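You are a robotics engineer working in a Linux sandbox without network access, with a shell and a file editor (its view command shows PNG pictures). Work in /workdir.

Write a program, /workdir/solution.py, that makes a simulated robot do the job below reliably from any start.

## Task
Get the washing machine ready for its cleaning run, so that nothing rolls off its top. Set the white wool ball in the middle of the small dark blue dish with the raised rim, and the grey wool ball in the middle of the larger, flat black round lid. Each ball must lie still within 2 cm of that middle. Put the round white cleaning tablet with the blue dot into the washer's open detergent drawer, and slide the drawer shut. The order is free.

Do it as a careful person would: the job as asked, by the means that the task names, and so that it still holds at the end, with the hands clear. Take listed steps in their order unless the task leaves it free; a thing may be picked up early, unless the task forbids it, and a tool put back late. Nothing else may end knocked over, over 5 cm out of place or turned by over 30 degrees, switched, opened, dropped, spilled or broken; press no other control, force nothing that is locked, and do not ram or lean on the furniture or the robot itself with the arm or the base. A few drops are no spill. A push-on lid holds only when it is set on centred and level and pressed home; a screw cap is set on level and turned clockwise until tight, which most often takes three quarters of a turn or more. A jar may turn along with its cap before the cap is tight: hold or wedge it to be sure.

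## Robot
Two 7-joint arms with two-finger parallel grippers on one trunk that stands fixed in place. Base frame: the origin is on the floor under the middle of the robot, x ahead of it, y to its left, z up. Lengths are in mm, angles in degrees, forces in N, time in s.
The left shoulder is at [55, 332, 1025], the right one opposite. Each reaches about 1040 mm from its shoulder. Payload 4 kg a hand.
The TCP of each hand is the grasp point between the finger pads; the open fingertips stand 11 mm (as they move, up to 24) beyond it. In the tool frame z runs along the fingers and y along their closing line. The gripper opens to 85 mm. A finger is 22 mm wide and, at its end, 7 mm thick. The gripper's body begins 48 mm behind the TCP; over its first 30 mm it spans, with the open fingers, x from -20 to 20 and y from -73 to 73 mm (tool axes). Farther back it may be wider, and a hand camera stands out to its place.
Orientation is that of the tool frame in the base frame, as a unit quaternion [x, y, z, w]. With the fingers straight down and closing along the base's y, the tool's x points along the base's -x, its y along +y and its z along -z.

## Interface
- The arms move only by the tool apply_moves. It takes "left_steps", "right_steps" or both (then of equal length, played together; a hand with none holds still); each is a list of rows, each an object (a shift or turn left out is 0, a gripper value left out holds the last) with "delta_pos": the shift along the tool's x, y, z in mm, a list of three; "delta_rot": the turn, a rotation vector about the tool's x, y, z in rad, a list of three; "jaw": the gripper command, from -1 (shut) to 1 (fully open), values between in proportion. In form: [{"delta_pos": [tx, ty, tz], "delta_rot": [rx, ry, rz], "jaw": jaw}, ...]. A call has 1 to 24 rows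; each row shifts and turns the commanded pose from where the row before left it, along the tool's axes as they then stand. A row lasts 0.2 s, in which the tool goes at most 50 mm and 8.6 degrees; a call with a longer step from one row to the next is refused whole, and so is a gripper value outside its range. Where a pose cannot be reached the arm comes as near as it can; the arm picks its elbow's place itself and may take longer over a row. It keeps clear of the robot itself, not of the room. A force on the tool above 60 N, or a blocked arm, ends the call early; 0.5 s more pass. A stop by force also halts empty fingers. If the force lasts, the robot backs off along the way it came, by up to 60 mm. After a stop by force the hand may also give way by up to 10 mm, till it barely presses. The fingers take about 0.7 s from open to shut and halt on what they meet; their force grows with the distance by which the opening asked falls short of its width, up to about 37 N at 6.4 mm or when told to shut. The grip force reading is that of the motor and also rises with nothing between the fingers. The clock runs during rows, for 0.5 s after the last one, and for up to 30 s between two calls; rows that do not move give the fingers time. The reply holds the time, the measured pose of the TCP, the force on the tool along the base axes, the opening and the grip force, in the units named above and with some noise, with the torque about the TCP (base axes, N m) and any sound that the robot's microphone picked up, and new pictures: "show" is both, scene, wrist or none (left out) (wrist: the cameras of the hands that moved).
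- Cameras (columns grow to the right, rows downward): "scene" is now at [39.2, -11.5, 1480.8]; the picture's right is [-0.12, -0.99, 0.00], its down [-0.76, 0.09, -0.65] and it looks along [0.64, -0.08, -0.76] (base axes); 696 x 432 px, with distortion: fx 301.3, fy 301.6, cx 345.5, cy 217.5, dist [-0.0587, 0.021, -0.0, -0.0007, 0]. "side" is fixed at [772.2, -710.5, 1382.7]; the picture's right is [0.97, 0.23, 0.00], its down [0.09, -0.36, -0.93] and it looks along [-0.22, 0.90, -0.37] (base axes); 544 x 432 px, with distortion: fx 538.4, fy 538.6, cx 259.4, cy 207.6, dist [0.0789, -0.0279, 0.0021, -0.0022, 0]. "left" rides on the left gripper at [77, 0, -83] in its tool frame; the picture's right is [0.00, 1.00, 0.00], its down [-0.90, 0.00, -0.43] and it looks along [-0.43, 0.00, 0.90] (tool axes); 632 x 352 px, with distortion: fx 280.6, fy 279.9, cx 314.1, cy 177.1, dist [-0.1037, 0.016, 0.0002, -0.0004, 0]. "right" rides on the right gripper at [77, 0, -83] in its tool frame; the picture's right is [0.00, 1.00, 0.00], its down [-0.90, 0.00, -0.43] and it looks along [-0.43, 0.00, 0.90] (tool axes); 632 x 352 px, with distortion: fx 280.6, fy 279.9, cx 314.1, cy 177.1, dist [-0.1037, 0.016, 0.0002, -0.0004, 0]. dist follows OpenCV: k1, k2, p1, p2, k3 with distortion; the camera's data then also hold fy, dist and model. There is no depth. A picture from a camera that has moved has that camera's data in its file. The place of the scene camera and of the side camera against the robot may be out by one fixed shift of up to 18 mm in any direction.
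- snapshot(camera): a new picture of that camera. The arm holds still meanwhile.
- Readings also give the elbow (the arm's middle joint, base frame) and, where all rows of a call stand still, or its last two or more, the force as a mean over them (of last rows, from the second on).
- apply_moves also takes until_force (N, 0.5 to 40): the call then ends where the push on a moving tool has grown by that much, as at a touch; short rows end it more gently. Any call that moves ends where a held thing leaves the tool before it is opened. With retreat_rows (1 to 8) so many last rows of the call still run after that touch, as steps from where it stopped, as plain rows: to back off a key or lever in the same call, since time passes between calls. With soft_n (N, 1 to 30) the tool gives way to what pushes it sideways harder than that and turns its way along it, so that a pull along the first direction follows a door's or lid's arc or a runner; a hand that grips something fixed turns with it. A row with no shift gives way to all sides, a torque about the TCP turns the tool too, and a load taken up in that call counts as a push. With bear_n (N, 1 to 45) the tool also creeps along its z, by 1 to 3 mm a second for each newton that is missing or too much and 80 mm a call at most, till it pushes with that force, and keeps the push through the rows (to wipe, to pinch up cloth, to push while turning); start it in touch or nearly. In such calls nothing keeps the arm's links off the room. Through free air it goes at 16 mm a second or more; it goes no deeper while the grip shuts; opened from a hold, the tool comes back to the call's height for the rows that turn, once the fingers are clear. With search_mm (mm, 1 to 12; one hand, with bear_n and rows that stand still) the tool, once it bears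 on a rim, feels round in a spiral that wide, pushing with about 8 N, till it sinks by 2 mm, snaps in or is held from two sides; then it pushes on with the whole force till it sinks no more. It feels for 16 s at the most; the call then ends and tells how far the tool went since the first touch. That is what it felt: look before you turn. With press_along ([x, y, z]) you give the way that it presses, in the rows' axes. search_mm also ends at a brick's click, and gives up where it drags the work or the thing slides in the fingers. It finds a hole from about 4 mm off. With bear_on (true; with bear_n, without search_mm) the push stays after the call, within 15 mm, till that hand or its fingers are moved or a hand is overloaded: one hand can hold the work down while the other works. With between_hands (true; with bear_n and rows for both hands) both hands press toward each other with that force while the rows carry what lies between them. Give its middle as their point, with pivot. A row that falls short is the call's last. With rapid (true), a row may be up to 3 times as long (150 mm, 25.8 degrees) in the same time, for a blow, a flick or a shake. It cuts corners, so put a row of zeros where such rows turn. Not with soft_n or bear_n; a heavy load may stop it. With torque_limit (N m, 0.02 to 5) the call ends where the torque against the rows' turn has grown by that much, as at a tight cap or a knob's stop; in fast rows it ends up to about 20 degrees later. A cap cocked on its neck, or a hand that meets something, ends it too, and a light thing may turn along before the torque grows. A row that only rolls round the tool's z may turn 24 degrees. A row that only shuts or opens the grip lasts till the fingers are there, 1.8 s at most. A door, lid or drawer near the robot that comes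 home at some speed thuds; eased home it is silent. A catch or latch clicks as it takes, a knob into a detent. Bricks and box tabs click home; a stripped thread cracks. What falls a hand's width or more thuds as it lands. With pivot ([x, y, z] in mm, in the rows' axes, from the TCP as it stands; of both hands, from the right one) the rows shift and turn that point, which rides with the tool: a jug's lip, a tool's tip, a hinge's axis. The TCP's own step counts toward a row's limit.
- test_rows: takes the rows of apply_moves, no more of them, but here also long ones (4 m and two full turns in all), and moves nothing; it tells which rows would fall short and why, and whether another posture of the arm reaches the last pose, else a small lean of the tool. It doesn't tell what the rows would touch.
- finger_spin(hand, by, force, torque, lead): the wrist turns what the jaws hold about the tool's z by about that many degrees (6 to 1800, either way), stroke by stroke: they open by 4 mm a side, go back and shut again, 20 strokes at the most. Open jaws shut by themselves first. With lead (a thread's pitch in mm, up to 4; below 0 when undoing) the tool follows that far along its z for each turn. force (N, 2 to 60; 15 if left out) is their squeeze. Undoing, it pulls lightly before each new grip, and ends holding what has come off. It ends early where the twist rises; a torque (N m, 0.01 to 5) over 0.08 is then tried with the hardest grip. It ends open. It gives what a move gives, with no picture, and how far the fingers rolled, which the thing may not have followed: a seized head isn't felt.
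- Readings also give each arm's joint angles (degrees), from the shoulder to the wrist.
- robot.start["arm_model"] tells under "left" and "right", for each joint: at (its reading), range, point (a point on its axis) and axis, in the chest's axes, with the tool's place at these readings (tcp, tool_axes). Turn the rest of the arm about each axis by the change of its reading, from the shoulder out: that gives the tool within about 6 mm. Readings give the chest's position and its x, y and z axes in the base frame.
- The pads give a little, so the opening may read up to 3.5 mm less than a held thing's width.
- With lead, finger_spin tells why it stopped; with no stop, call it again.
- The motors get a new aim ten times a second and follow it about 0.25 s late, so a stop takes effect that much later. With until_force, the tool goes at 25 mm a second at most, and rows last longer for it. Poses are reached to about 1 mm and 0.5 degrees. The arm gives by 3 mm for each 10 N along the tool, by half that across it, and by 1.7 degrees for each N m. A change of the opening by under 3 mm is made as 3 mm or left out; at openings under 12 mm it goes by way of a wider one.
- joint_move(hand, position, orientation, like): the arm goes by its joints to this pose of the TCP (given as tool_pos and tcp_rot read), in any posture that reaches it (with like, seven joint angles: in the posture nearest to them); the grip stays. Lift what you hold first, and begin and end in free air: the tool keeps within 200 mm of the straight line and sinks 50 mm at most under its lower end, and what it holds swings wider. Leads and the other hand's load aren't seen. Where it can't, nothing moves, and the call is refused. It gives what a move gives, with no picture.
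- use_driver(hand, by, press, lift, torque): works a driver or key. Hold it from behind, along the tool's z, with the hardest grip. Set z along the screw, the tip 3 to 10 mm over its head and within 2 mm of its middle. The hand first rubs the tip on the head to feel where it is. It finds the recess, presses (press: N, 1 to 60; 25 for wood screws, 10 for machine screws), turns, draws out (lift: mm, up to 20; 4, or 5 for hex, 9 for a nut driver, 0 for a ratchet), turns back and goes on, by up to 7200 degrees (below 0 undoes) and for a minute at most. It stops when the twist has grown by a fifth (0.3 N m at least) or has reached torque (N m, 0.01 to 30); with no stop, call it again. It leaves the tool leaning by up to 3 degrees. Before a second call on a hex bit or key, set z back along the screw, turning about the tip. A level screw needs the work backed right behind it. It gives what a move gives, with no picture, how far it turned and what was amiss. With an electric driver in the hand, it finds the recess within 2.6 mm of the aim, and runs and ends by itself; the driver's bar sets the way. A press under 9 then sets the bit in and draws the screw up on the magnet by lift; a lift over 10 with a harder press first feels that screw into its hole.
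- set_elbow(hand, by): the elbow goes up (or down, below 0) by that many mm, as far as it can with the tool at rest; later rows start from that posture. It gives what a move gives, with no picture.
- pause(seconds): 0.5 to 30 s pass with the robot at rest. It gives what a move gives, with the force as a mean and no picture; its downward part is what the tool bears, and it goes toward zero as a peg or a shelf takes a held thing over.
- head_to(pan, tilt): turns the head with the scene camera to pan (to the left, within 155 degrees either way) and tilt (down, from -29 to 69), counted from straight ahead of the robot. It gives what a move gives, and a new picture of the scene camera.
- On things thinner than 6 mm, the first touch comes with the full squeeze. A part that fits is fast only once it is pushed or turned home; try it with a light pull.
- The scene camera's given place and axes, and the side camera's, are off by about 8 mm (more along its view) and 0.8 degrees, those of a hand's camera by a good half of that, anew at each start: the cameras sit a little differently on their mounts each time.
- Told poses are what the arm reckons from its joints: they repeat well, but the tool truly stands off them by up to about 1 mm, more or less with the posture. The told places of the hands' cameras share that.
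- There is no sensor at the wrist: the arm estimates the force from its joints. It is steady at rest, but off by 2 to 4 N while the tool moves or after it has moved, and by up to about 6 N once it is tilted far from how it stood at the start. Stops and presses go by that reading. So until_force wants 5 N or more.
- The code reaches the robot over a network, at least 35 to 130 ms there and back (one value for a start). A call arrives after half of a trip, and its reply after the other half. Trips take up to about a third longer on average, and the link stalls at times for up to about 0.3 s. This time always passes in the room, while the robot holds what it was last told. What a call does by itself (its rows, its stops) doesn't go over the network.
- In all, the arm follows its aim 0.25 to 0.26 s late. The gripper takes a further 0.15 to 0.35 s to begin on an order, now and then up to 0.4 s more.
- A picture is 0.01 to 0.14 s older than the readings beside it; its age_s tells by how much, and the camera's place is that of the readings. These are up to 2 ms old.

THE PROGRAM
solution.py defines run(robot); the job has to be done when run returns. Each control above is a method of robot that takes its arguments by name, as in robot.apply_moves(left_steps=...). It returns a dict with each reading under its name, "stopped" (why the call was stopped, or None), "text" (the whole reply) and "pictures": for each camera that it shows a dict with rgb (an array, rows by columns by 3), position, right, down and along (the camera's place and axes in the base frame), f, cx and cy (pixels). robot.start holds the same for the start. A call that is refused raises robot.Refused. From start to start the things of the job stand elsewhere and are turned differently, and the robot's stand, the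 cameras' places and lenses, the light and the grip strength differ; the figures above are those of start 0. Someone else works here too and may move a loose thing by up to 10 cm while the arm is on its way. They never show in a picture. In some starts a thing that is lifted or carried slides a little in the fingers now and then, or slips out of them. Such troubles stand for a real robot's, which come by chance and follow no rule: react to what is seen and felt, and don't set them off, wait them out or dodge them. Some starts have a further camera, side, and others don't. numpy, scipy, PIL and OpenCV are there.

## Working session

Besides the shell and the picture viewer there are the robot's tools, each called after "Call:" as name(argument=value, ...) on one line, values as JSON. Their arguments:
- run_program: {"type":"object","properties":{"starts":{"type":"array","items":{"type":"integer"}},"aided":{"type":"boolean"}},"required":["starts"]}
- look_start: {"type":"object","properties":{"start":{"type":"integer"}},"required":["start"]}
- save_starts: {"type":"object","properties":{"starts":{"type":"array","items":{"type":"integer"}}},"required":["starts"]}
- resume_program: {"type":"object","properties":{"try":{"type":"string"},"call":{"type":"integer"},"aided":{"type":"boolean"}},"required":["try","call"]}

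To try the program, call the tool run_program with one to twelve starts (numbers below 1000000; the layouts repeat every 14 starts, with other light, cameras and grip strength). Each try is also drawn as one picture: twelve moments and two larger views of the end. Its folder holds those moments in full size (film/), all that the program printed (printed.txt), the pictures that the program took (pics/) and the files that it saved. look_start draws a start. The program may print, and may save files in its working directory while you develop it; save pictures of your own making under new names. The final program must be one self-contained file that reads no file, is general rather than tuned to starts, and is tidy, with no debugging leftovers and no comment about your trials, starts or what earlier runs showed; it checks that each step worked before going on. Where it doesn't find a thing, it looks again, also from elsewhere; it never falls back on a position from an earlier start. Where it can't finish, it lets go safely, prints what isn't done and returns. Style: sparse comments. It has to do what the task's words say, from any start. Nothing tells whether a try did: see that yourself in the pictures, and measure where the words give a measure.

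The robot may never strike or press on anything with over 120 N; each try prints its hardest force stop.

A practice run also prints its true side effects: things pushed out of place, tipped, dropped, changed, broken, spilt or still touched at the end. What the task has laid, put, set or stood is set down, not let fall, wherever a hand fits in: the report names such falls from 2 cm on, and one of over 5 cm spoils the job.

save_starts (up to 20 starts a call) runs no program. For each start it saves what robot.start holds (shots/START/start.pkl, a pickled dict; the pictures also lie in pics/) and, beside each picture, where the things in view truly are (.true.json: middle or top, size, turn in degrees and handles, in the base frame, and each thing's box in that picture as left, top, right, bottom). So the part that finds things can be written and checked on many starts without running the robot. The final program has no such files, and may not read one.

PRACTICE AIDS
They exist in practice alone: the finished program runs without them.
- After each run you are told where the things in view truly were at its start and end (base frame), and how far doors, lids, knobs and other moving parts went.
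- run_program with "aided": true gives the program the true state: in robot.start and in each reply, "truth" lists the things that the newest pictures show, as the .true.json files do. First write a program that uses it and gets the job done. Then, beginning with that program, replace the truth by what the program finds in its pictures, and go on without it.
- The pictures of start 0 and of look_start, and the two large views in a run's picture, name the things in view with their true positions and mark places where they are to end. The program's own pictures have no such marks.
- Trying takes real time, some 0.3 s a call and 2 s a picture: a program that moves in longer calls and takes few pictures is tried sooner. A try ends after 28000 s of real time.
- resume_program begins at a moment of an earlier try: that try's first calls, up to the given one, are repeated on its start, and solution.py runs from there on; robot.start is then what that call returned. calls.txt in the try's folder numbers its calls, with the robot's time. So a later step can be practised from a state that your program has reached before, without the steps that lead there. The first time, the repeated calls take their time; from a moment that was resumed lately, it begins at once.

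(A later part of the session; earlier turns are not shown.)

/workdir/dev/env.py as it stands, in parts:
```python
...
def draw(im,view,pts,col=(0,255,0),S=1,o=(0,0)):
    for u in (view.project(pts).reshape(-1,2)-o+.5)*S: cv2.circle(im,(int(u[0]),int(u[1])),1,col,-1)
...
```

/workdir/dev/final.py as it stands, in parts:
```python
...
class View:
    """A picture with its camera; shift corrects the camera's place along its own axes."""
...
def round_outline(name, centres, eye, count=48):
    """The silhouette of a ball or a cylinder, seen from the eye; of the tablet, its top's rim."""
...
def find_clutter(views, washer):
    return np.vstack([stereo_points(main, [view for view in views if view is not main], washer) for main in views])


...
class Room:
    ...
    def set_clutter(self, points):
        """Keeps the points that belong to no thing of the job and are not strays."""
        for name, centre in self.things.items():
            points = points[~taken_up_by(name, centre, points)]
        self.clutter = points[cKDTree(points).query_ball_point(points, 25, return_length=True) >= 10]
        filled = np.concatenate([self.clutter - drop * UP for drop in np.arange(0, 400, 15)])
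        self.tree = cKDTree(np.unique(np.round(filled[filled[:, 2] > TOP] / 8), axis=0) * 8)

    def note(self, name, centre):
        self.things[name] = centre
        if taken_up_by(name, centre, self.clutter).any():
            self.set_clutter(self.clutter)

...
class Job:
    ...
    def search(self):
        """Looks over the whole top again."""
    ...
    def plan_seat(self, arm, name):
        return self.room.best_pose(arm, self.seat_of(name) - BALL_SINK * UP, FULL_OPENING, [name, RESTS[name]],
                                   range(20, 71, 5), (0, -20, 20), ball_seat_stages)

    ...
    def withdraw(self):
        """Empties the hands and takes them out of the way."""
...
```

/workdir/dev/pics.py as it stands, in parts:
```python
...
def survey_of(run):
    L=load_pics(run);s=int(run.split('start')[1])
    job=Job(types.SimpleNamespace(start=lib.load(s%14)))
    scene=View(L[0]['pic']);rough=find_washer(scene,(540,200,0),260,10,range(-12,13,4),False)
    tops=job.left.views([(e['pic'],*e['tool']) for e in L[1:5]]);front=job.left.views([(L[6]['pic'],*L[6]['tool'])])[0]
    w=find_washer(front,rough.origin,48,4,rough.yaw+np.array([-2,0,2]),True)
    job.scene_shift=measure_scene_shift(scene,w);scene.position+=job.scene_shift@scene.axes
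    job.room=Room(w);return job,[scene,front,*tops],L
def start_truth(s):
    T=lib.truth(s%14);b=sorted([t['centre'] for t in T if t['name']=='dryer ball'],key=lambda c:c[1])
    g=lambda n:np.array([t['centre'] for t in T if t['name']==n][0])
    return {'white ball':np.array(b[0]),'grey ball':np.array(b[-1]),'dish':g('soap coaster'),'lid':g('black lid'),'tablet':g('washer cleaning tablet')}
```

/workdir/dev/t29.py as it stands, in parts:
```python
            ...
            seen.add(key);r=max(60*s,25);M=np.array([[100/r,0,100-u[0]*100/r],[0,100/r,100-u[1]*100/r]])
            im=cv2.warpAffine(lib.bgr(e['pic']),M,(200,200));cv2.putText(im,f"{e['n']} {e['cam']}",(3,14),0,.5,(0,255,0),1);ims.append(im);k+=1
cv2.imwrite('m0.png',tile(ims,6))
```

Call:
run_program(starts=[3150,20007,31004,42001,53012,64009], aided=false)

```text
start 3150: the program ran to its end; ended at 196 s after 109 calls; force stops 0; side effects: none; picture: runs/031_start3150/film.png
truly, at the start (base frame, mm): dryer ball middle [829.0, 166.0, 1003.0], turned 116.0 degrees; soap coaster middle [548.0, -26.0, 979.0], turned 173.0 degrees; dryer ball middle [729.0, 246.0, 1003.0], turned -171.0 degrees; black lid middle [562.0, 257.0, 976.0], turned 132.0 degrees; washer cleaning tablet middle [523.0, -276.0, 979.0], turned -6.0 degrees; detergent drawer top [470.0, 227.0, 868.0], turned 0.0 degrees; detergent drawer middle [395.0, 227.0, 894.0], slid to 125.0 (shut 0.0, open 170.0); wash program dial middle [441.0, -7.0, 911.0], turned to 50.0 degrees (shut 0.0, open 200.0); washer power button middle [439.0, -167.0, 881.0], slid to -0.0 (shut 0.0, open 4.0); stain spray trigger middle [701.0, -100.0, 1150.0], turned to -0.0 degrees (shut 0.0, open 20.0); stain spray middle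 [690.0, -130.0, 1083.0], turned -110.0 degrees; washer start button middle [439.0, -232.0, 881.0], slid to -0.0 (shut 0.0, open 4.0)
truly, at the end (base frame, mm): dryer ball middle [546.0, -19.0, 1007.0], turned 94.0 degrees; soap coaster middle [548.0, -24.0, 979.0], turned 174.0 degrees; dryer ball middle [557.0, 260.0, 1015.0], turned -171.0 degrees; black lid middle [562.0, 257.0, 976.0], turned 132.0 degrees; washer cleaning tablet middle [529.0, 229.0, 876.0], turned 44.0 degrees; detergent drawer middle [520.0, 227.0, 894.0], slid to 0.0 (shut 0.0, open 170.0)
truly, parts that move: detergent drawer slides from 0 (shut) to 170 (open) mm: 125 at the start, -0 to 125 on the way, 0 at the end; wash program dial turns from 0 (shut) to 200 (open) degrees: 50 at the start, 50 to 50 on the way, 50 at the end; washer power button slides from 0 (shut) to 4 (open) mm: -0 at the start, -0 to -0 on the way, -0 at the end; stain spray trigger turns from 0 (shut) to 20 (open) degrees: -0 at the start, -0 to -0 on the way, -0 at the end; washer start button slides from 0 (shut) to 4 (open) mm: -0 at the start, -0 to -0 on the way, -0 at the end; washer door turns from 0 (shut) to 125 (open) degrees: 4.5 at the start, 4.5 to 4.5 on the way, 4.5 at the end; washer hot valve turns from 0 (shut) to 90 (open) degrees: 90 at the start, 90 to 90 on the way, 90 at the end; washer cold valve turns from 0 (shut) to 90 (open) degrees: 90 at the start, 90 to 90 on the way, 90 at the end
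The washer is ready.

start 20007: the program ran to its end; ended at 199 s after 109 calls; force stops 0; side effects: none; picture: runs/031_start20007/film.png
truly, at the start (base frame, mm): dryer ball middle [907.0, -40.0, 1003.0], turned 89.0 degrees; soap coaster middle [589.0, -39.0, 979.0], turned -56.0 degrees; dryer ball middle [851.0, 219.0, 1003.0], turned -80.0 degrees; black lid middle [663.0, 185.0, 976.0], turned 74.0 degrees; washer cleaning tablet middle [586.0, -332.0, 979.0], turned -83.0 degrees; detergent drawer top [520.0, 177.0, 868.0], turned 0.0 degrees; detergent drawer middle [445.0, 177.0, 894.0], slid to 125.0 (shut 0.0, open 170.0); wash program dial middle [491.0, -57.0, 911.0], turned to 50.0 degrees (shut 0.0, open 200.0); washer power button middle [489.0, -217.0, 881.0], slid to -0.0 (shut 0.0, open 4.0); washer start button middle [489.0, -282.0, 881.0], slid to -0.0 (shut 0.0, open 4.0); stain spray trigger middle [751.0, -150.0, 1150.0], turned to -0.0 degrees (shut 0.0, open 20.0); stain spray middle [740.0, -180.0, 1083.0], turned -110.0 degrees
truly, at the end (base frame, mm): dryer ball middle [591.0, -38.0, 1007.0], turned 83.0 degrees; soap coaster middle [589.0, -39.0, 979.0], turned -56.0 degrees; dryer ball middle [664.0, 187.0, 1015.0], turned -85.0 degrees; black lid middle [663.0, 184.0, 976.0], turned 75.0 degrees; washer cleaning tablet middle [582.0, 178.0, 876.0], turned -35.0 degrees; detergent drawer middle [570.0, 177.0, 894.0], slid to 0.0 (shut 0.0, open 170.0); washer start button middle [489.0, -282.0, 881.0], slid to -0.0 (shut 0.0, open 4.0)
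truly, parts that move: detergent drawer slides from 0 (shut) to 170 (open) mm: 125 at the start, -0 to 125 on the way, 0 at the end; wash program dial turns from 0 (shut) to 200 (open) degrees: 50 at the start, 50 to 50 on the way, 50 at the end; washer power button slides from 0 (shut) to 4 (open) mm: -0 at the start, -0 to -0 on the way, -0 at the end; washer start button slides from 0 (shut) to 4 (open) mm: -0 at the start, -0 to -0 on the way, -0 at the end; stain spray trigger turns from 0 (shut) to 20 (open) degrees: -0 at the start, -0 to -0 on the way, -0 at the end; washer door turns from 0 (shut) to 125 (open) degrees: 4.5 at the start, 4.5 to 4.5 on the way, 4.5 at the end; washer hot valve turns from 0 (shut) to 90 (open) degrees: 90 at the start, 90 to 90 on the way, 90 at the end; washer cold valve turns from 0 (shut) to 90 (open) degrees: 90 at the start, 90 to 90 on the way, 90 at the end
The washer is ready.

start 31004: the program ran to its end; ended at 187 s after 102 calls; force stops 0; side effects: none; picture: runs/031_start31004/film.png
truly, at the start (base frame, mm): dryer ball middle [861.0, -34.0, 1003.0], turned 146.0 degrees; soap coaster middle [713.0, -45.0, 979.0], turned -1.0 degrees; dryer ball middle [778.0, 254.0, 1003.0], turned 92.0 degrees; black lid middle [618.0, 165.0, 976.0], turned -108.0 degrees; washer cleaning tablet middle [596.0, -317.0, 979.0], turned 66.0 degrees; detergent drawer top [520.0, 177.0, 868.0], turned 0.0 degrees; detergent drawer middle [445.0, 177.0, 894.0], slid to 125.0 (shut 0.0, open 170.0); wash program dial middle [491.0, -57.0, 911.0], turned to 50.0 degrees (shut 0.0, open 200.0); washer power button middle [489.0, -217.0, 881.0], slid to -0.0 (shut 0.0, open 4.0); washer start button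 middle [489.0, -282.0, 881.0], slid to -0.0 (shut 0.0, open 4.0); stain spray trigger middle [751.0, -150.0, 1150.0], turned to -0.0 degrees (shut 0.0, open 20.0); stain spray middle [740.0, -180.0, 1083.0], turned -110.0 degrees
truly, at the end (base frame, mm): dryer ball middle [713.0, -45.0, 1007.0], turned 138.0 degrees; soap coaster middle [714.0, -43.0, 979.0], turned -1.0 degrees; dryer ball middle [616.0, 168.0, 1015.0], turned 43.0 degrees; black lid middle [618.0, 165.0, 976.0], turned -108.0 degrees; washer cleaning tablet middle [584.0, 176.0, 876.0], turned 125.0 degrees; detergent drawer middle [570.0, 177.0, 894.0], slid to 0.0 (shut 0.0, open 170.0); washer start button middle [489.0, -282.0, 881.0], slid to -0.0 (shut 0.0, open 4.0)
truly, parts that move: detergent drawer slides from 0 (shut) to 170 (open) mm: 125 at the start, -0 to 125 on the way, 0 at the end; wash program dial turns from 0 (shut) to 200 (open) degrees: 50 at the start, 50 to 50 on the way, 50 at the end; washer power button slides from 0 (shut) to 4 (open) mm: -0 at the start, -0 to -0 on the way, -0 at the end; washer start button slides from 0 (shut) to 4 (open) mm: -0 at the start, -0 to -0 on the way, -0 at the end; stain spray trigger turns from 0 (shut) to 20 (open) degrees: -0 at the start, -0 to -0 on the way, -0 at the end; washer door turns from 0 (shut) to 125 (open) degrees: 4.5 at the start, 4.5 to 4.5 on the way, 4.5 at the end; washer hot valve turns from 0 (shut) to 90 (open) degrees: 90 at the start, 90 to 90 on the way, 90 at the end; washer cold valve turns from 0 (shut) to 90 (open) degrees: 90 at the start, 90 to 90 on the way, 90 at the end
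The washer is ready.

start 42001: the program ran to its end; ended at 188 s after 103 calls; force stops 0; side effects: none; picture: runs/031_start42001/film.png
truly, at the start (base frame, mm): dryer ball middle [907.0, -40.0, 1003.0], turned 89.0 degrees; soap coaster middle [589.0, -39.0, 979.0], turned -56.0 degrees; dryer ball middle [851.0, 219.0, 1003.0], turned -80.0 degrees; black lid middle [663.0, 185.0, 976.0], turned 74.0 degrees; washer cleaning tablet middle [586.0, -332.0, 979.0], turned -83.0 degrees; detergent drawer top [520.0, 177.0, 868.0], turned 0.0 degrees; detergent drawer middle [445.0, 177.0, 894.0], slid to 125.0 (shut 0.0, open 170.0); wash program dial middle [491.0, -57.0, 911.0], turned to 50.0 degrees (shut 0.0, open 200.0); washer power button middle [489.0, -217.0, 881.0], slid to -0.0 (shut 0.0, open 4.0); washer start button middle [489.0, -282.0, 881.0], slid to -0.0 (shut 0.0, open 4.0); stain spray trigger middle [751.0, -150.0, 1150.0], turned to -0.0 degrees (shut 0.0, open 20.0); stain spray middle [740.0, -180.0, 1083.0], turned -110.0 degrees
truly, at the end (base frame, mm): dryer ball middle [590.0, -41.0, 1007.0], turned 65.0 degrees; soap coaster middle [589.0, -39.0, 979.0], turned -56.0 degrees; dryer ball middle [660.0, 185.0, 1015.0], turned -90.0 degrees; black lid middle [663.0, 185.0, 976.0], turned 74.0 degrees; washer cleaning tablet middle [586.0, 177.0, 876.0], turned -25.0 degrees; detergent drawer middle [570.0, 177.0, 894.0], slid to -0.0 (shut 0.0, open 170.0); washer start button middle [489.0, -282.0, 881.0], slid to -0.0 (shut 0.0, open 4.0)
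truly, parts that move: detergent drawer slides from 0 (shut) to 170 (open) mm: 125 at the start, -0 to 125 on the way, -0 at the end; wash program dial turns from 0 (shut) to 200 (open) degrees: 50 at the start, 50 to 50 on the way, 50 at the end; washer power button slides from 0 (shut) to 4 (open) mm: -0 at the start, -0 to -0 on the way, -0 at the end; washer start button slides from 0 (shut) to 4 (open) mm: -0 at the start, -0 to -0 on the way, -0 at the end; stain spray trigger turns from 0 (shut) to 20 (open) degrees: -0 at the start, -0 to -0 on the way, -0 at the end; washer door turns from 0 (shut) to 125 (open) degrees: 4.5 at the start, 4.5 to 4.5 on the way, 4.5 at the end; washer hot valve turns from 0 (shut) to 90 (open) degrees: 90 at the start, 90 to 90 on the way, 90 at the end; washer cold valve turns from 0 (shut) to 90 (open) degrees: 90 at the start, 90 to 90 on the way, 90 at the end
The washer is ready.

start 53012: the program ran to its end; ended at 187 s after 101 calls; force stops 0; side effects: none; picture: runs/031_start53012/film.png
truly, at the start (base frame, mm): dryer ball middle [861.0, -34.0, 1003.0], turned 146.0 degrees; soap coaster middle [713.0, -45.0, 979.0], turned -1.0 degrees; dryer ball middle [778.0, 254.0, 1003.0], turned 92.0 degrees; black lid middle [618.0, 165.0, 976.0], turned -108.0 degrees; washer cleaning tablet middle [596.0, -317.0, 979.0], turned 66.0 degrees; detergent drawer top [520.0, 177.0, 868.0], turned 0.0 degrees; detergent drawer middle [445.0, 177.0, 894.0], slid to 125.0 (shut 0.0, open 170.0); wash program dial middle [491.0, -57.0, 911.0], turned to 50.0 degrees (shut 0.0, open 200.0); washer power button middle [489.0, -217.0, 881.0], slid to -0.0 (shut 0.0, open 4.0); washer start button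 middle [489.0, -282.0, 881.0], slid to -0.0 (shut 0.0, open 4.0); stain spray middle [740.0, -180.0, 1083.0], turned -110.0 degrees
truly, at the end (base frame, mm): dryer ball middle [705.0, -44.0, 1007.0], turned 136.0 degrees; soap coaster middle [711.0, -45.0, 979.0], turned -1.0 degrees; dryer ball middle [617.0, 163.0, 1015.0], turned 36.0 degrees; black lid middle [618.0, 165.0, 976.0], turned -108.0 degrees; washer cleaning tablet middle [581.0, 177.0, 876.0], turned 126.0 degrees; detergent drawer middle [570.0, 177.0, 894.0], slid to -0.0 (shut 0.0, open 170.0); washer start button middle [489.0, -282.0, 881.0], slid to -0.0 (shut 0.0, open 4.0)
truly, parts that move: detergent drawer slides from 0 (shut) to 170 (open) mm: 125 at the start, -0 to 125 on the way, -0 at the end; wash program dial turns from 0 (shut) to 200 (open) degrees: 50 at the start, 50 to 50 on the way, 50 at the end; washer power button slides from 0 (shut) to 4 (open) mm: -0 at the start, -0 to -0 on the way, -0 at the end; washer start button slides from 0 (shut) to 4 (open) mm: -0 at the start, -0 to -0 on the way, -0 at the end; stain spray trigger turns from 0 (shut) to 20 (open) degrees: -0 at the start, -0 to -0 on the way, -0 at the end; washer door turns from 0 (shut) to 125 (open) degrees: 4.5 at the start, 4.5 to 4.5 on the way, 4.5 at the end; washer hot valve turns from 0 (shut) to 90 (open) degrees: 90 at the start, 90 to 90 on the way, 90 at the end; washer cold valve turns from 0 (shut) to 90 (open) degrees: 90 at the start, 90 to 90 on the way, 90 at the end
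The washer is ready.

start 64009: the program ran to its end; ended at 188 s after 103 calls; force stops 0; side effects: none; picture: runs/031_start64009/film.png
truly, at the start (base frame, mm): dryer ball middle [907.0, -40.0, 1003.0], turned 89.0 degrees; soap coaster middle [589.0, -39.0, 979.0], turned -56.0 degrees; dryer ball middle [851.0, 219.0, 1003.0], turned -80.0 degrees; black lid middle [663.0, 185.0, 976.0], turned 74.0 degrees; washer cleaning tablet middle [586.0, -332.0, 979.0], turned -83.0 degrees; detergent drawer top [520.0, 177.0, 868.0], turned 0.0 degrees; detergent drawer middle [445.0, 177.0, 894.0], slid to 125.0 (shut 0.0, open 170.0); wash program dial middle [491.0, -57.0, 911.0], turned to 50.0 degrees (shut 0.0, open 200.0); washer power button middle [489.0, -217.0, 881.0], slid to -0.0 (shut 0.0, open 4.0); washer start button middle [489.0, -282.0, 881.0], slid to -0.0 (shut 0.0, open 4.0); stain spray trigger middle [751.0, -150.0, 1150.0], turned to -0.0 degrees (shut 0.0, open 20.0); stain spray middle [740.0, -180.0, 1083.0], turned -110.0 degrees
truly, at the end (base frame, mm): dryer ball middle [590.0, -43.0, 1007.0], turned 65.0 degrees; soap coaster middle [589.0, -39.0, 979.0], turned -56.0 degrees; dryer ball middle [664.0, 184.0, 1015.0], turned -91.0 degrees; black lid middle [662.0, 183.0, 976.0], turned 75.0 degrees; washer cleaning tablet middle [584.0, 178.0, 876.0], turned -23.0 degrees; detergent drawer middle [570.0, 177.0, 894.0], slid to -0.0 (shut 0.0, open 170.0); washer start button middle [489.0, -282.0, 881.0], slid to -0.0 (shut 0.0, open 4.0)
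truly, parts that move: detergent drawer slides from 0 (shut) to 170 (open) mm: 125 at the start, -0 to 125 on the way, -0 at the end; wash program dial turns from 0 (shut) to 200 (open) degrees: 50 at the start, 50 to 50 on the way, 50 at the end; washer power button slides from 0 (shut) to 4 (open) mm: -0 at the start, -0 to -0 on the way, -0 at the end; washer start button slides from 0 (shut) to 4 (open) mm: -0 at the start, -0 to -0 on the way, -0 at the end; stain spray trigger turns from 0 (shut) to 20 (open) degrees: -0 at the start, -0 to -0 on the way, -0 at the end; washer door turns from 0 (shut) to 125 (open) degrees: 4.5 at the start, 4.5 to 4.5 on the way, 4.5 at the end; washer hot valve turns from 0 (shut) to 90 (open) degrees: 90 at the start, 90 to 90 on the way, 90 at the end; washer cold valve turns from 0 (shut) to 90 (open) degrees: 90 at the start, 90 to 90 on the way, 90 at the end
The washer is ready.
```

```bash
cd /workdir/dev; cat > t3150.py <<'E'
from pics import *
job,views,L=survey_of('030_start3150')
w=job.room.washer;room=job.room
room.set_clutter(find_clutter(views[2:],w))
for n,c in start_truth(3150).items(): room.note(n,c)
del room.things['tablet']
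room.note('grey ball',np.array([558,261,1015.]));room.note('dish',np.array([614,-25,979.]))
print('nearest obstacle point',np.linalg.norm(room.clutter[:,:2]-[614,-25],axis=1).min().round())
for arm in job.arms:
    arm.held='white ball';print(arm.side,job.plan_seat(arm,'white ball')[0]);arm.held=None
ims=[]
for e in L:
    if e['n'] in (22,28,31,52):
        v=View(e['pic']);im=e['pic']['rgb'][...,::-1].copy()
        for c,col in (((548,-26,979),(0,255,0)),((614,-25,979),(0,0,255))):
            draw(im,v,round_outline('dish',np.array(c,float),v.position,60)[0],col)
        cv2.putText(im,f"{e['n']} {e['cam']}",(5,20),0,.7,(255,255,0),2);ims.append(im)
cv2.imwrite('d3150.png',np.vstack([np.hstack(ims[:2]),np.hstack(ims[2:])]))
E
python3 t3150.py
```

```text
nearest obstacle point 93.0
left 8.16061472906835
right 8.000000000000002
```

View /workdir/dev/d3150.png

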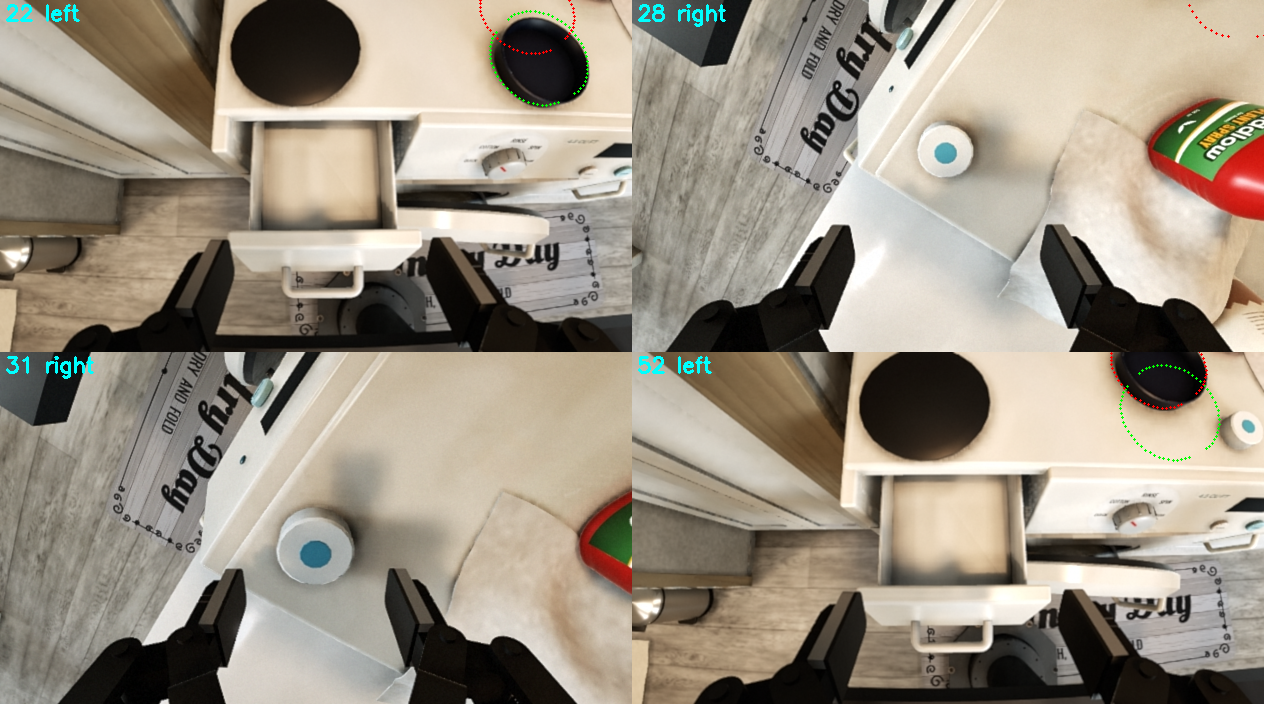

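Call:
resume_program(try="030_start3150", call=39, aided=false)

```text
start 3150: the program ran to its end; ended at 273 s after 118 calls; force stops 0; side effects: none; picture: runs/032_start3150/film.png
truly, at the start (base frame, mm): dryer ball middle [829.0, 166.0, 1003.0], turned 116.0 degrees; soap coaster middle [548.0, -26.0, 979.0], turned 173.0 degrees; dryer ball middle [729.0, 246.0, 1003.0], turned -171.0 degrees; black lid middle [562.0, 257.0, 976.0], turned 132.0 degrees; washer cleaning tablet middle [523.0, -276.0, 979.0], turned -6.0 degrees; detergent drawer top [470.0, 227.0, 868.0], turned 0.0 degrees; detergent drawer middle [395.0, 227.0, 894.0], slid to 125.0 (shut 0.0, open 170.0); wash program dial middle [441.0, -7.0, 911.0], turned to 50.0 degrees (shut 0.0, open 200.0); washer power button middle [439.0, -167.0, 881.0], slid to -0.0 (shut 0.0, open 4.0); stain spray trigger middle [701.0, -100.0, 1150.0], turned to -0.0 degrees (shut 0.0, open 20.0); stain spray middle [690.0, -130.0, 1083.0], turned -110.0 degrees; washer start button middle [439.0, -232.0, 881.0], slid to -0.0 (shut 0.0, open 4.0)
truly, at the end (base frame, mm): dryer ball middle [615.0, -20.0, 1007.0], turned 96.0 degrees; soap coaster middle [614.0, -23.0, 979.0], turned 174.0 degrees; dryer ball middle [557.0, 259.0, 1015.0], turned -171.0 degrees; black lid middle [561.0, 253.0, 976.0], turned 132.0 degrees; washer cleaning tablet middle [528.0, 227.0, 876.0], turned 52.0 degrees; detergent drawer middle [520.0, 227.0, 894.0], slid to 0.0 (shut 0.0, open 170.0)
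truly, parts that move: detergent drawer slides from 0 (shut) to 170 (open) mm: 125 at the start, -0 to 125 on the way, 0 at the end; wash program dial turns from 0 (shut) to 200 (open) degrees: 50 at the start, 50 to 50 on the way, 50 at the end; washer power button slides from 0 (shut) to 4 (open) mm: -0 at the start, -0 to -0 on the way, -0 at the end; stain spray trigger turns from 0 (shut) to 20 (open) degrees: -0 at the start, -0 to -0 on the way, -0 at the end; washer start button slides from 0 (shut) to 4 (open) mm: -0 at the start, -0 to -0 on the way, -0 at the end; washer door turns from 0 (shut) to 125 (open) degrees: 4.5 at the start, 4.5 to 4.5 on the way, 4.5 at the end; washer hot valve turns from 0 (shut) to 90 (open) degrees: 90 at the start, 90 to 90 on the way, 90 at the end; washer cold valve turns from 0 (shut) to 90 (open) degrees: 90 at the start, 90 to 90 on the way, 90 at the end
The washer is ready.
```

```bash
cd /workdir; cmp solution.py dev/final.py && echo "solution.py is the final build"; cat > solution.py <<'E'
def run(robot):
    print({k: robot.start[k] for k in ('t', 'right_tool_pos', 'right_force', 'right_width', 'stopped')})
E
sed -n 25,39p runs/030_start3150/calls.txt
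```

```text
solution.py is the final build
25 51.3 s snapshot
26 52.4 s apply_moves
27 54.0 s apply_moves
28 55.4 s apply_moves
29 56.5 s apply_moves
30 57.7 s apply_moves
31 60.7 s apply_moves
32 61.7 s apply_moves
33 62.5 s apply_moves
34 63.3 s apply_moves
35 64.3 s apply_moves
36 65.6 s apply_moves
37 67.2 s apply_moves
38 68.4 s apply_moves
39 73.8 s apply_moves
```

Call:
resume_program(try="030_start3150", call=30, aided=false)

```text
start 3150: the program ran to its end; ended at 58 s after 0 calls; force stops 0; side effects: cleaning tablet is still touched; picture: runs/033_start3150/film.png
truly, at the start (base frame, mm): dryer ball middle [829.0, 166.0, 1003.0], turned 116.0 degrees; soap coaster middle [548.0, -26.0, 979.0], turned 173.0 degrees; dryer ball middle [729.0, 246.0, 1003.0], turned -171.0 degrees; black lid middle [562.0, 257.0, 976.0], turned 132.0 degrees; washer cleaning tablet middle [523.0, -276.0, 979.0], turned -6.0 degrees; detergent drawer top [470.0, 227.0, 868.0], turned 0.0 degrees; detergent drawer middle [395.0, 227.0, 894.0], slid to 125.0 (shut 0.0, open 170.0); wash program dial middle [441.0, -7.0, 911.0], turned to 50.0 degrees (shut 0.0, open 200.0); washer power button middle [439.0, -167.0, 881.0], slid to -0.0 (shut 0.0, open 4.0); stain spray trigger middle [701.0, -100.0, 1150.0], turned to -0.0 degrees (shut 0.0, open 20.0); stain spray middle [690.0, -130.0, 1083.0], turned -110.0 degrees; washer start button middle [439.0, -232.0, 881.0], slid to -0.0 (shut 0.0, open 4.0)
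truly, at the end (base frame, mm): dryer ball middle [829.0, 166.0, 1003.0], turned 116.0 degrees; soap coaster middle [548.0, -26.0, 979.0], turned 173.0 degrees; dryer ball middle [729.0, 246.0, 1003.0], turned -171.0 degrees; black lid middle [562.0, 257.0, 976.0], turned 132.0 degrees; washer cleaning tablet middle [523.0, -276.0, 1007.0], turned -6.0 degrees; detergent drawer top [470.0, 227.0, 868.0], turned 0.0 degrees; detergent drawer middle [395.0, 227.0, 894.0], slid to 125.0 (shut 0.0, open 170.0); washer start button middle [439.0, -232.0, 881.0], slid to -0.0 (shut 0.0, open 4.0); washer power button middle [439.0, -167.0, 881.0], slid to -0.0 (shut 0.0, open 4.0); white pressing cloth middle [736.0, -252.0, 995.0], its own corners [[705.0, -411.0, 937.0], [802.0, -261.0, 970.0], [815.0, -106.0, 971.0], [594.0, -184.0, 971.0]], 51% lying open; stain spray middle [690.0, -130.0, 1083.0], turned -110.0 degrees; stain spray trigger middle [701.0, -100.0, 1150.0], turned to -0.0 degrees (shut 0.0, open 20.0); wash program dial middle [441.0, -7.0, 911.0], turned to 50.0 degrees (shut 0.0, open 200.0); bleach jug middle [859.0, -271.0, 1090.0], turned -55.0 degrees
truly, parts that move: detergent drawer slides from 0 (shut) to 170 (open) mm: 125 at the start, 125 to 125 on the way, 125 at the end; wash program dial turns from 0 (shut) to 200 (open) degrees: 50 at the start, 50 to 50 on the way, 50 at the end; washer power button slides from 0 (shut) to 4 (open) mm: -0 at the start, -0 to -0 on the way, -0 at the end; stain spray trigger turns from 0 (shut) to 20 (open) degrees: -0 at the start, -0 to -0 on the way, -0 at the end; washer start button slides from 0 (shut) to 4 (open) mm: -0 at the start, -0 to -0 on the way, -0 at the end
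{'t': 57.7, 'right_tool_pos': [522.5, -275.4, 1023.0], 'right_force': [-0.4, -0.1, 0.6], 'right_width': 43.3, 'stopped': None}
```

Call:
resume_program(try="030_start3150", call=31, aided=false)

```text
start 3150: the program ran to its end; ended at 63 s after 0 calls; force stops 0; side effects: cleaning tablet is still touched; picture: runs/034_start3150/film.png
truly, at the start (base frame, mm): dryer ball middle [829.0, 166.0, 1003.0], turned 116.0 degrees; soap coaster middle [548.0, -26.0, 979.0], turned 173.0 degrees; dryer ball middle [729.0, 246.0, 1003.0], turned -171.0 degrees; black lid middle [562.0, 257.0, 976.0], turned 132.0 degrees; washer cleaning tablet middle [523.0, -276.0, 979.0], turned -6.0 degrees; detergent drawer top [470.0, 227.0, 868.0], turned 0.0 degrees; detergent drawer middle [395.0, 227.0, 894.0], slid to 125.0 (shut 0.0, open 170.0); wash program dial middle [441.0, -7.0, 911.0], turned to 50.0 degrees (shut 0.0, open 200.0); washer power button middle [439.0, -167.0, 881.0], slid to -0.0 (shut 0.0, open 4.0); stain spray trigger middle [701.0, -100.0, 1150.0], turned to -0.0 degrees (shut 0.0, open 20.0); stain spray middle [690.0, -130.0, 1083.0], turned -110.0 degrees; washer start button middle [439.0, -232.0, 881.0], slid to -0.0 (shut 0.0, open 4.0)
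truly, at the end (base frame, mm): dryer ball middle [829.0, 166.0, 1003.0], turned 116.0 degrees; soap coaster middle [548.0, -26.0, 979.0], turned 173.0 degrees; dryer ball middle [729.0, 246.0, 1003.0], turned -171.0 degrees; black lid middle [562.0, 257.0, 976.0], turned 132.0 degrees; washer cleaning tablet middle [551.0, 107.0, 1007.0], turned 34.0 degrees; detergent drawer top [470.0, 227.0, 868.0], turned 0.0 degrees; detergent drawer middle [395.0, 227.0, 894.0], slid to 125.0 (shut 0.0, open 170.0); wash program dial middle [441.0, -7.0, 911.0], turned to 50.0 degrees (shut 0.0, open 200.0); stain spray middle [690.0, -130.0, 1083.0], turned -110.0 degrees; stain spray trigger middle [701.0, -100.0, 1150.0], turned to -0.0 degrees (shut 0.0, open 20.0); washer power button middle [439.0, -167.0, 881.0], slid to -0.0 (shut 0.0, open 4.0); washer start button middle [439.0, -232.0, 881.0], slid to -0.0 (shut 0.0, open 4.0); white pressing cloth middle [736.0, -252.0, 995.0], its own corners [[705.0, -411.0, 937.0], [802.0, -261.0, 970.0], [815.0, -106.0, 971.0], [594.0, -184.0, 971.0]], 51% lying open
truly, parts that move: detergent drawer slides from 0 (shut) to 170 (open) mm: 125 at the start, 125 to 125 on the way, 125 at the end; wash program dial turns from 0 (shut) to 200 (open) degrees: 50 at the start, 50 to 50 on the way, 50 at the end; washer power button slides from 0 (shut) to 4 (open) mm: -0 at the start, -0 to -0 on the way, -0 at the end; stain spray trigger turns from 0 (shut) to 20 (open) degrees: -0 at the start, -0 to -0 on the way, -0 at the end; washer start button slides from 0 (shut) to 4 (open) mm: -0 at the start, -0 to -0 on the way, -0 at the end
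{'t': 63.1, 'right_tool_pos': [548.6, 103.9, 1022.0], 'right_force': [0.5, -0.3, -1.0], 'right_width': 43.3, 'stopped': None}
```

```bash
cd /workdir; cp dev/final.py solution.py; ls runs/032_start3150 runs/032_start3150/film; sed -n 24,46p runs/032_start3150/calls.txt | tr '\n' ';'; echo; ls runs/032_start3150/pics | grep png | head -20 | tr '\n' ' '; echo; ls runs/030_start3150/film
```

```text
runs/032_start3150:
calls.txt
film
film.png
pics
printed.txt
solution.py

runs/032_start3150/film:
00_0s.png
01_19s.png
02_48s.png
03_67s.png
04_81s.png
05_108s.png
06_123s.png
07_150s.png
08_179s.png
09_213s.png
10_252s.png
11_273s.png
24 51.1 s apply_moves;25 51.3 s snapshot;26 52.4 s apply_moves;27 54.0 s apply_moves;28 55.4 s apply_moves;29 56.5 s apply_moves;30 57.7 s apply_moves;31 60.7 s apply_moves;32 61.7 s apply_moves;33 62.5 s apply_moves;34 63.3 s apply_moves;35 64.3 s apply_moves;36 65.6 s apply_moves;37 67.2 s apply_moves;38 68.4 s apply_moves;39 73.8 s apply_moves;40 75.0 s head_to;41 79.5 s apply_moves;42 79.6 s snapshot;43 80.8 s apply_moves;44 81.0 s snapshot;45 82.1 s apply_moves;46 82.2 s snapshot;
051_scene.png 053_left.png 056_left.png 058_left.png 060_left.png 063_left.png 066_left.png 073_right.png 076_right.png 092_right.png 111_left.png 113_left.png 116_left.png 122_left.png 125_left.png 134_left.png 136_left.png 138_left.png 145_left.png 147_left.png 
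00_0s.png
01_41s.png
02_75s.png
03_135s.png
04_195s.png
05_272s.png
06_378s.png
07_493s.png
08_633s.png
09_716s.png
10_827s.png
11_899s.png
```

View /workdir/runs/032_start3150/film.png

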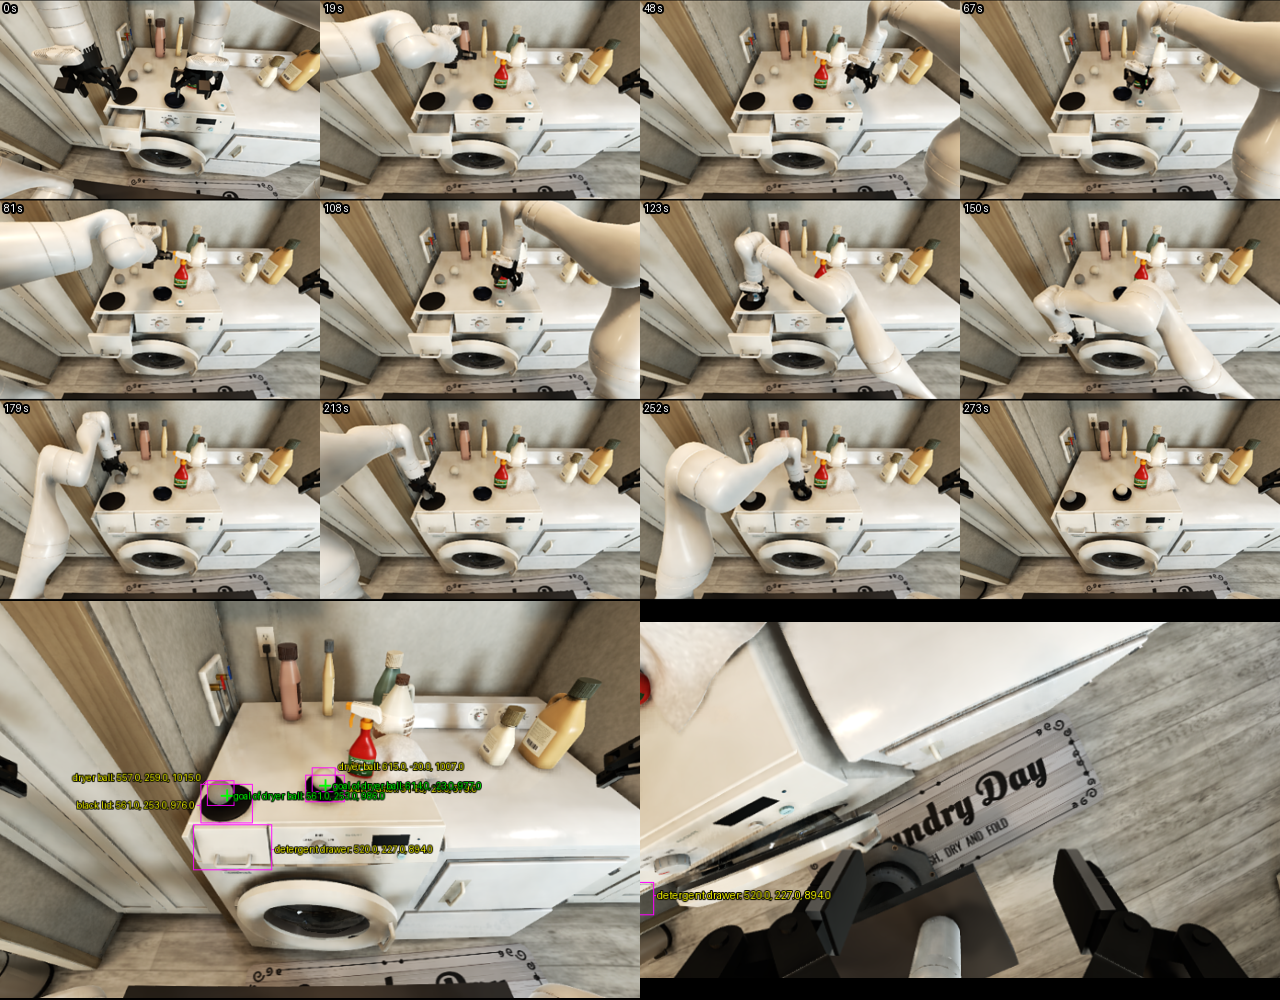

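```bash
cd /workdir; cat > solution.py <<'E'
def run(robot):
    print({k: robot.start[k] for k in ('t', 'right_tool_pos', 'right_tcp_rot', 'right_force', 'right_width', 'stopped')})
E
```

```text
(no output)
```

Call:
resume_program(try="030_start3150", call=32, aided=false)

```text
start 3150: the program ran to its end; ended at 64 s after 0 calls; force stops 0; side effects: cleaning tablet is still touched; picture: runs/035_start3150/film.png
truly, at the start (base frame, mm): dryer ball middle [829.0, 166.0, 1003.0], turned 116.0 degrees; soap coaster middle [548.0, -26.0, 979.0], turned 173.0 degrees; dryer ball middle [729.0, 246.0, 1003.0], turned -171.0 degrees; black lid middle [562.0, 257.0, 976.0], turned 132.0 degrees; washer cleaning tablet middle [523.0, -276.0, 979.0], turned -6.0 degrees; detergent drawer top [470.0, 227.0, 868.0], turned 0.0 degrees; detergent drawer middle [395.0, 227.0, 894.0], slid to 125.0 (shut 0.0, open 170.0); wash program dial middle [441.0, -7.0, 911.0], turned to 50.0 degrees (shut 0.0, open 200.0); washer power button middle [439.0, -167.0, 881.0], slid to -0.0 (shut 0.0, open 4.0); stain spray trigger middle [701.0, -100.0, 1150.0], turned to -0.0 degrees (shut 0.0, open 20.0); stain spray middle [690.0, -130.0, 1083.0], turned -110.0 degrees; washer start button middle [439.0, -232.0, 881.0], slid to -0.0 (shut 0.0, open 4.0)
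truly, at the end (base frame, mm): dryer ball middle [829.0, 166.0, 1003.0], turned 116.0 degrees; soap coaster middle [548.0, -26.0, 979.0], turned 173.0 degrees; dryer ball middle [729.0, 246.0, 1003.0], turned -171.0 degrees; black lid middle [562.0, 257.0, 976.0], turned 132.0 degrees; washer cleaning tablet middle [552.0, 108.0, 1001.0], turned 38.0 degrees; detergent drawer top [470.0, 227.0, 868.0], turned 0.0 degrees; detergent drawer middle [395.0, 227.0, 894.0], slid to 125.0 (shut 0.0, open 170.0); wash program dial middle [441.0, -7.0, 911.0], turned to 50.0 degrees (shut 0.0, open 200.0); stain spray middle [690.0, -130.0, 1083.0], turned -110.0 degrees; stain spray trigger middle [701.0, -100.0, 1150.0], turned to -0.0 degrees (shut 0.0, open 20.0); washer power button middle [439.0, -167.0, 881.0], slid to -0.0 (shut 0.0, open 4.0); washer start button middle [439.0, -232.0, 881.0], slid to -0.0 (shut 0.0, open 4.0); white pressing cloth middle [736.0, -252.0, 995.0], its own corners [[705.0, -411.0, 937.0], [802.0, -261.0, 970.0], [815.0, -106.0, 971.0], [594.0, -184.0, 971.0]], 51% lying open
truly, parts that move: detergent drawer slides from 0 (shut) to 170 (open) mm: 125 at the start, 125 to 125 on the way, 125 at the end; wash program dial turns from 0 (shut) to 200 (open) degrees: 50 at the start, 50 to 50 on the way, 50 at the end; washer power button slides from 0 (shut) to 4 (open) mm: -0 at the start, -0 to -0 on the way, -0 at the end; stain spray trigger turns from 0 (shut) to 20 (open) degrees: -0 at the start, -0 to -0 on the way, -0 at the end; washer start button slides from 0 (shut) to 4 (open) mm: -0 at the start, -0 to -0 on the way, -0 at the end
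{'t': 64.1, 'right_tool_pos': [548.5, 103.6, 1022.3], 'right_tcp_rot': [0.114, 0.986, 0.097, 0.067], 'right_force': [0.3, -0.4, -1.4], 'right_width': 42.9, 'stopped': None}
```

Call:
resume_program(try="030_start3150", call=35, aided=false)

```text
start 3150: the program ran to its end; ended at 67 s after 0 calls; force stops 0; side effects: cleaning tablet is still touched; picture: runs/036_start3150/film.png
truly, at the start (base frame, mm): dryer ball middle [829.0, 166.0, 1003.0], turned 116.0 degrees; soap coaster middle [548.0, -26.0, 979.0], turned 173.0 degrees; dryer ball middle [729.0, 246.0, 1003.0], turned -171.0 degrees; black lid middle [562.0, 257.0, 976.0], turned 132.0 degrees; washer cleaning tablet middle [523.0, -276.0, 979.0], turned -6.0 degrees; detergent drawer top [470.0, 227.0, 868.0], turned 0.0 degrees; detergent drawer middle [395.0, 227.0, 894.0], slid to 125.0 (shut 0.0, open 170.0); wash program dial middle [441.0, -7.0, 911.0], turned to 50.0 degrees (shut 0.0, open 200.0); washer power button middle [439.0, -167.0, 881.0], slid to -0.0 (shut 0.0, open 4.0); stain spray trigger middle [701.0, -100.0, 1150.0], turned to -0.0 degrees (shut 0.0, open 20.0); stain spray middle [690.0, -130.0, 1083.0], turned -110.0 degrees; washer start button middle [439.0, -232.0, 881.0], slid to -0.0 (shut 0.0, open 4.0)
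truly, at the end (base frame, mm): dryer ball middle [829.0, 166.0, 1003.0], turned 116.0 degrees; soap coaster middle [548.0, -26.0, 979.0], turned 173.0 degrees; dryer ball middle [729.0, 246.0, 1003.0], turned -171.0 degrees; black lid middle [562.0, 257.0, 976.0], turned 132.0 degrees; washer cleaning tablet middle [551.0, 107.0, 1007.0], turned 34.0 degrees; detergent drawer top [470.0, 227.0, 868.0], turned 0.0 degrees; detergent drawer middle [395.0, 227.0, 894.0], slid to 125.0 (shut 0.0, open 170.0); wash program dial middle [441.0, -7.0, 911.0], turned to 50.0 degrees (shut 0.0, open 200.0); stain spray middle [690.0, -130.0, 1083.0], turned -110.0 degrees; stain spray trigger middle [701.0, -100.0, 1150.0], turned to -0.0 degrees (shut 0.0, open 20.0); washer power button middle [439.0, -167.0, 881.0], slid to -0.0 (shut 0.0, open 4.0); washer start button middle [439.0, -232.0, 881.0], slid to -0.0 (shut 0.0, open 4.0); white pressing cloth middle [736.0, -252.0, 995.0], its own corners [[705.0, -411.0, 937.0], [802.0, -261.0, 970.0], [815.0, -106.0, 971.0], [594.0, -184.0, 971.0]], 51% lying open
truly, parts that move: detergent drawer slides from 0 (shut) to 170 (open) mm: 125 at the start, 125 to 125 on the way, 125 at the end; wash program dial turns from 0 (shut) to 200 (open) degrees: 50 at the start, 50 to 50 on the way, 50 at the end; washer power button slides from 0 (shut) to 4 (open) mm: -0 at the start, -0 to -0 on the way, -0 at the end; stain spray trigger turns from 0 (shut) to 20 (open) degrees: -0 at the start, -0 to -0 on the way, -0 at the end; washer start button slides from 0 (shut) to 4 (open) mm: -0 at the start, -0 to -0 on the way, -0 at the end
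{'t': 66.8, 'right_tool_pos': [548.4, 103.6, 1022.3], 'right_tcp_rot': [0.115, 0.986, 0.099, 0.068], 'right_force': [0.2, -0.5, -1.5], 'right_width': 43.3, 'stopped': None}
```

```bash
cd /workdir; cp dev/final.py solution.py; wc -l solution.py
```

```text
1282 solution.py
```

```bash
cd /workdir; cat dev/final.py - > solution.py <<'E'


def _searching(step):
    def wrapped(self, *a):
        self.withdraw()
        before = len(self.room.clutter)
        self.search()
        print(a, 'clutter', before, len(self.room.clutter), {k: v[:2].round().tolist() for k, v in self.room.things.items()})
        step(self, *a)
    return wrapped


Job.seat_ball = _searching(Job.seat_ball)
Job.load_tablet = _searching(Job.load_tablet)
E
python3 -m py_compile solution.py && echo ok
```

```text
ok
```

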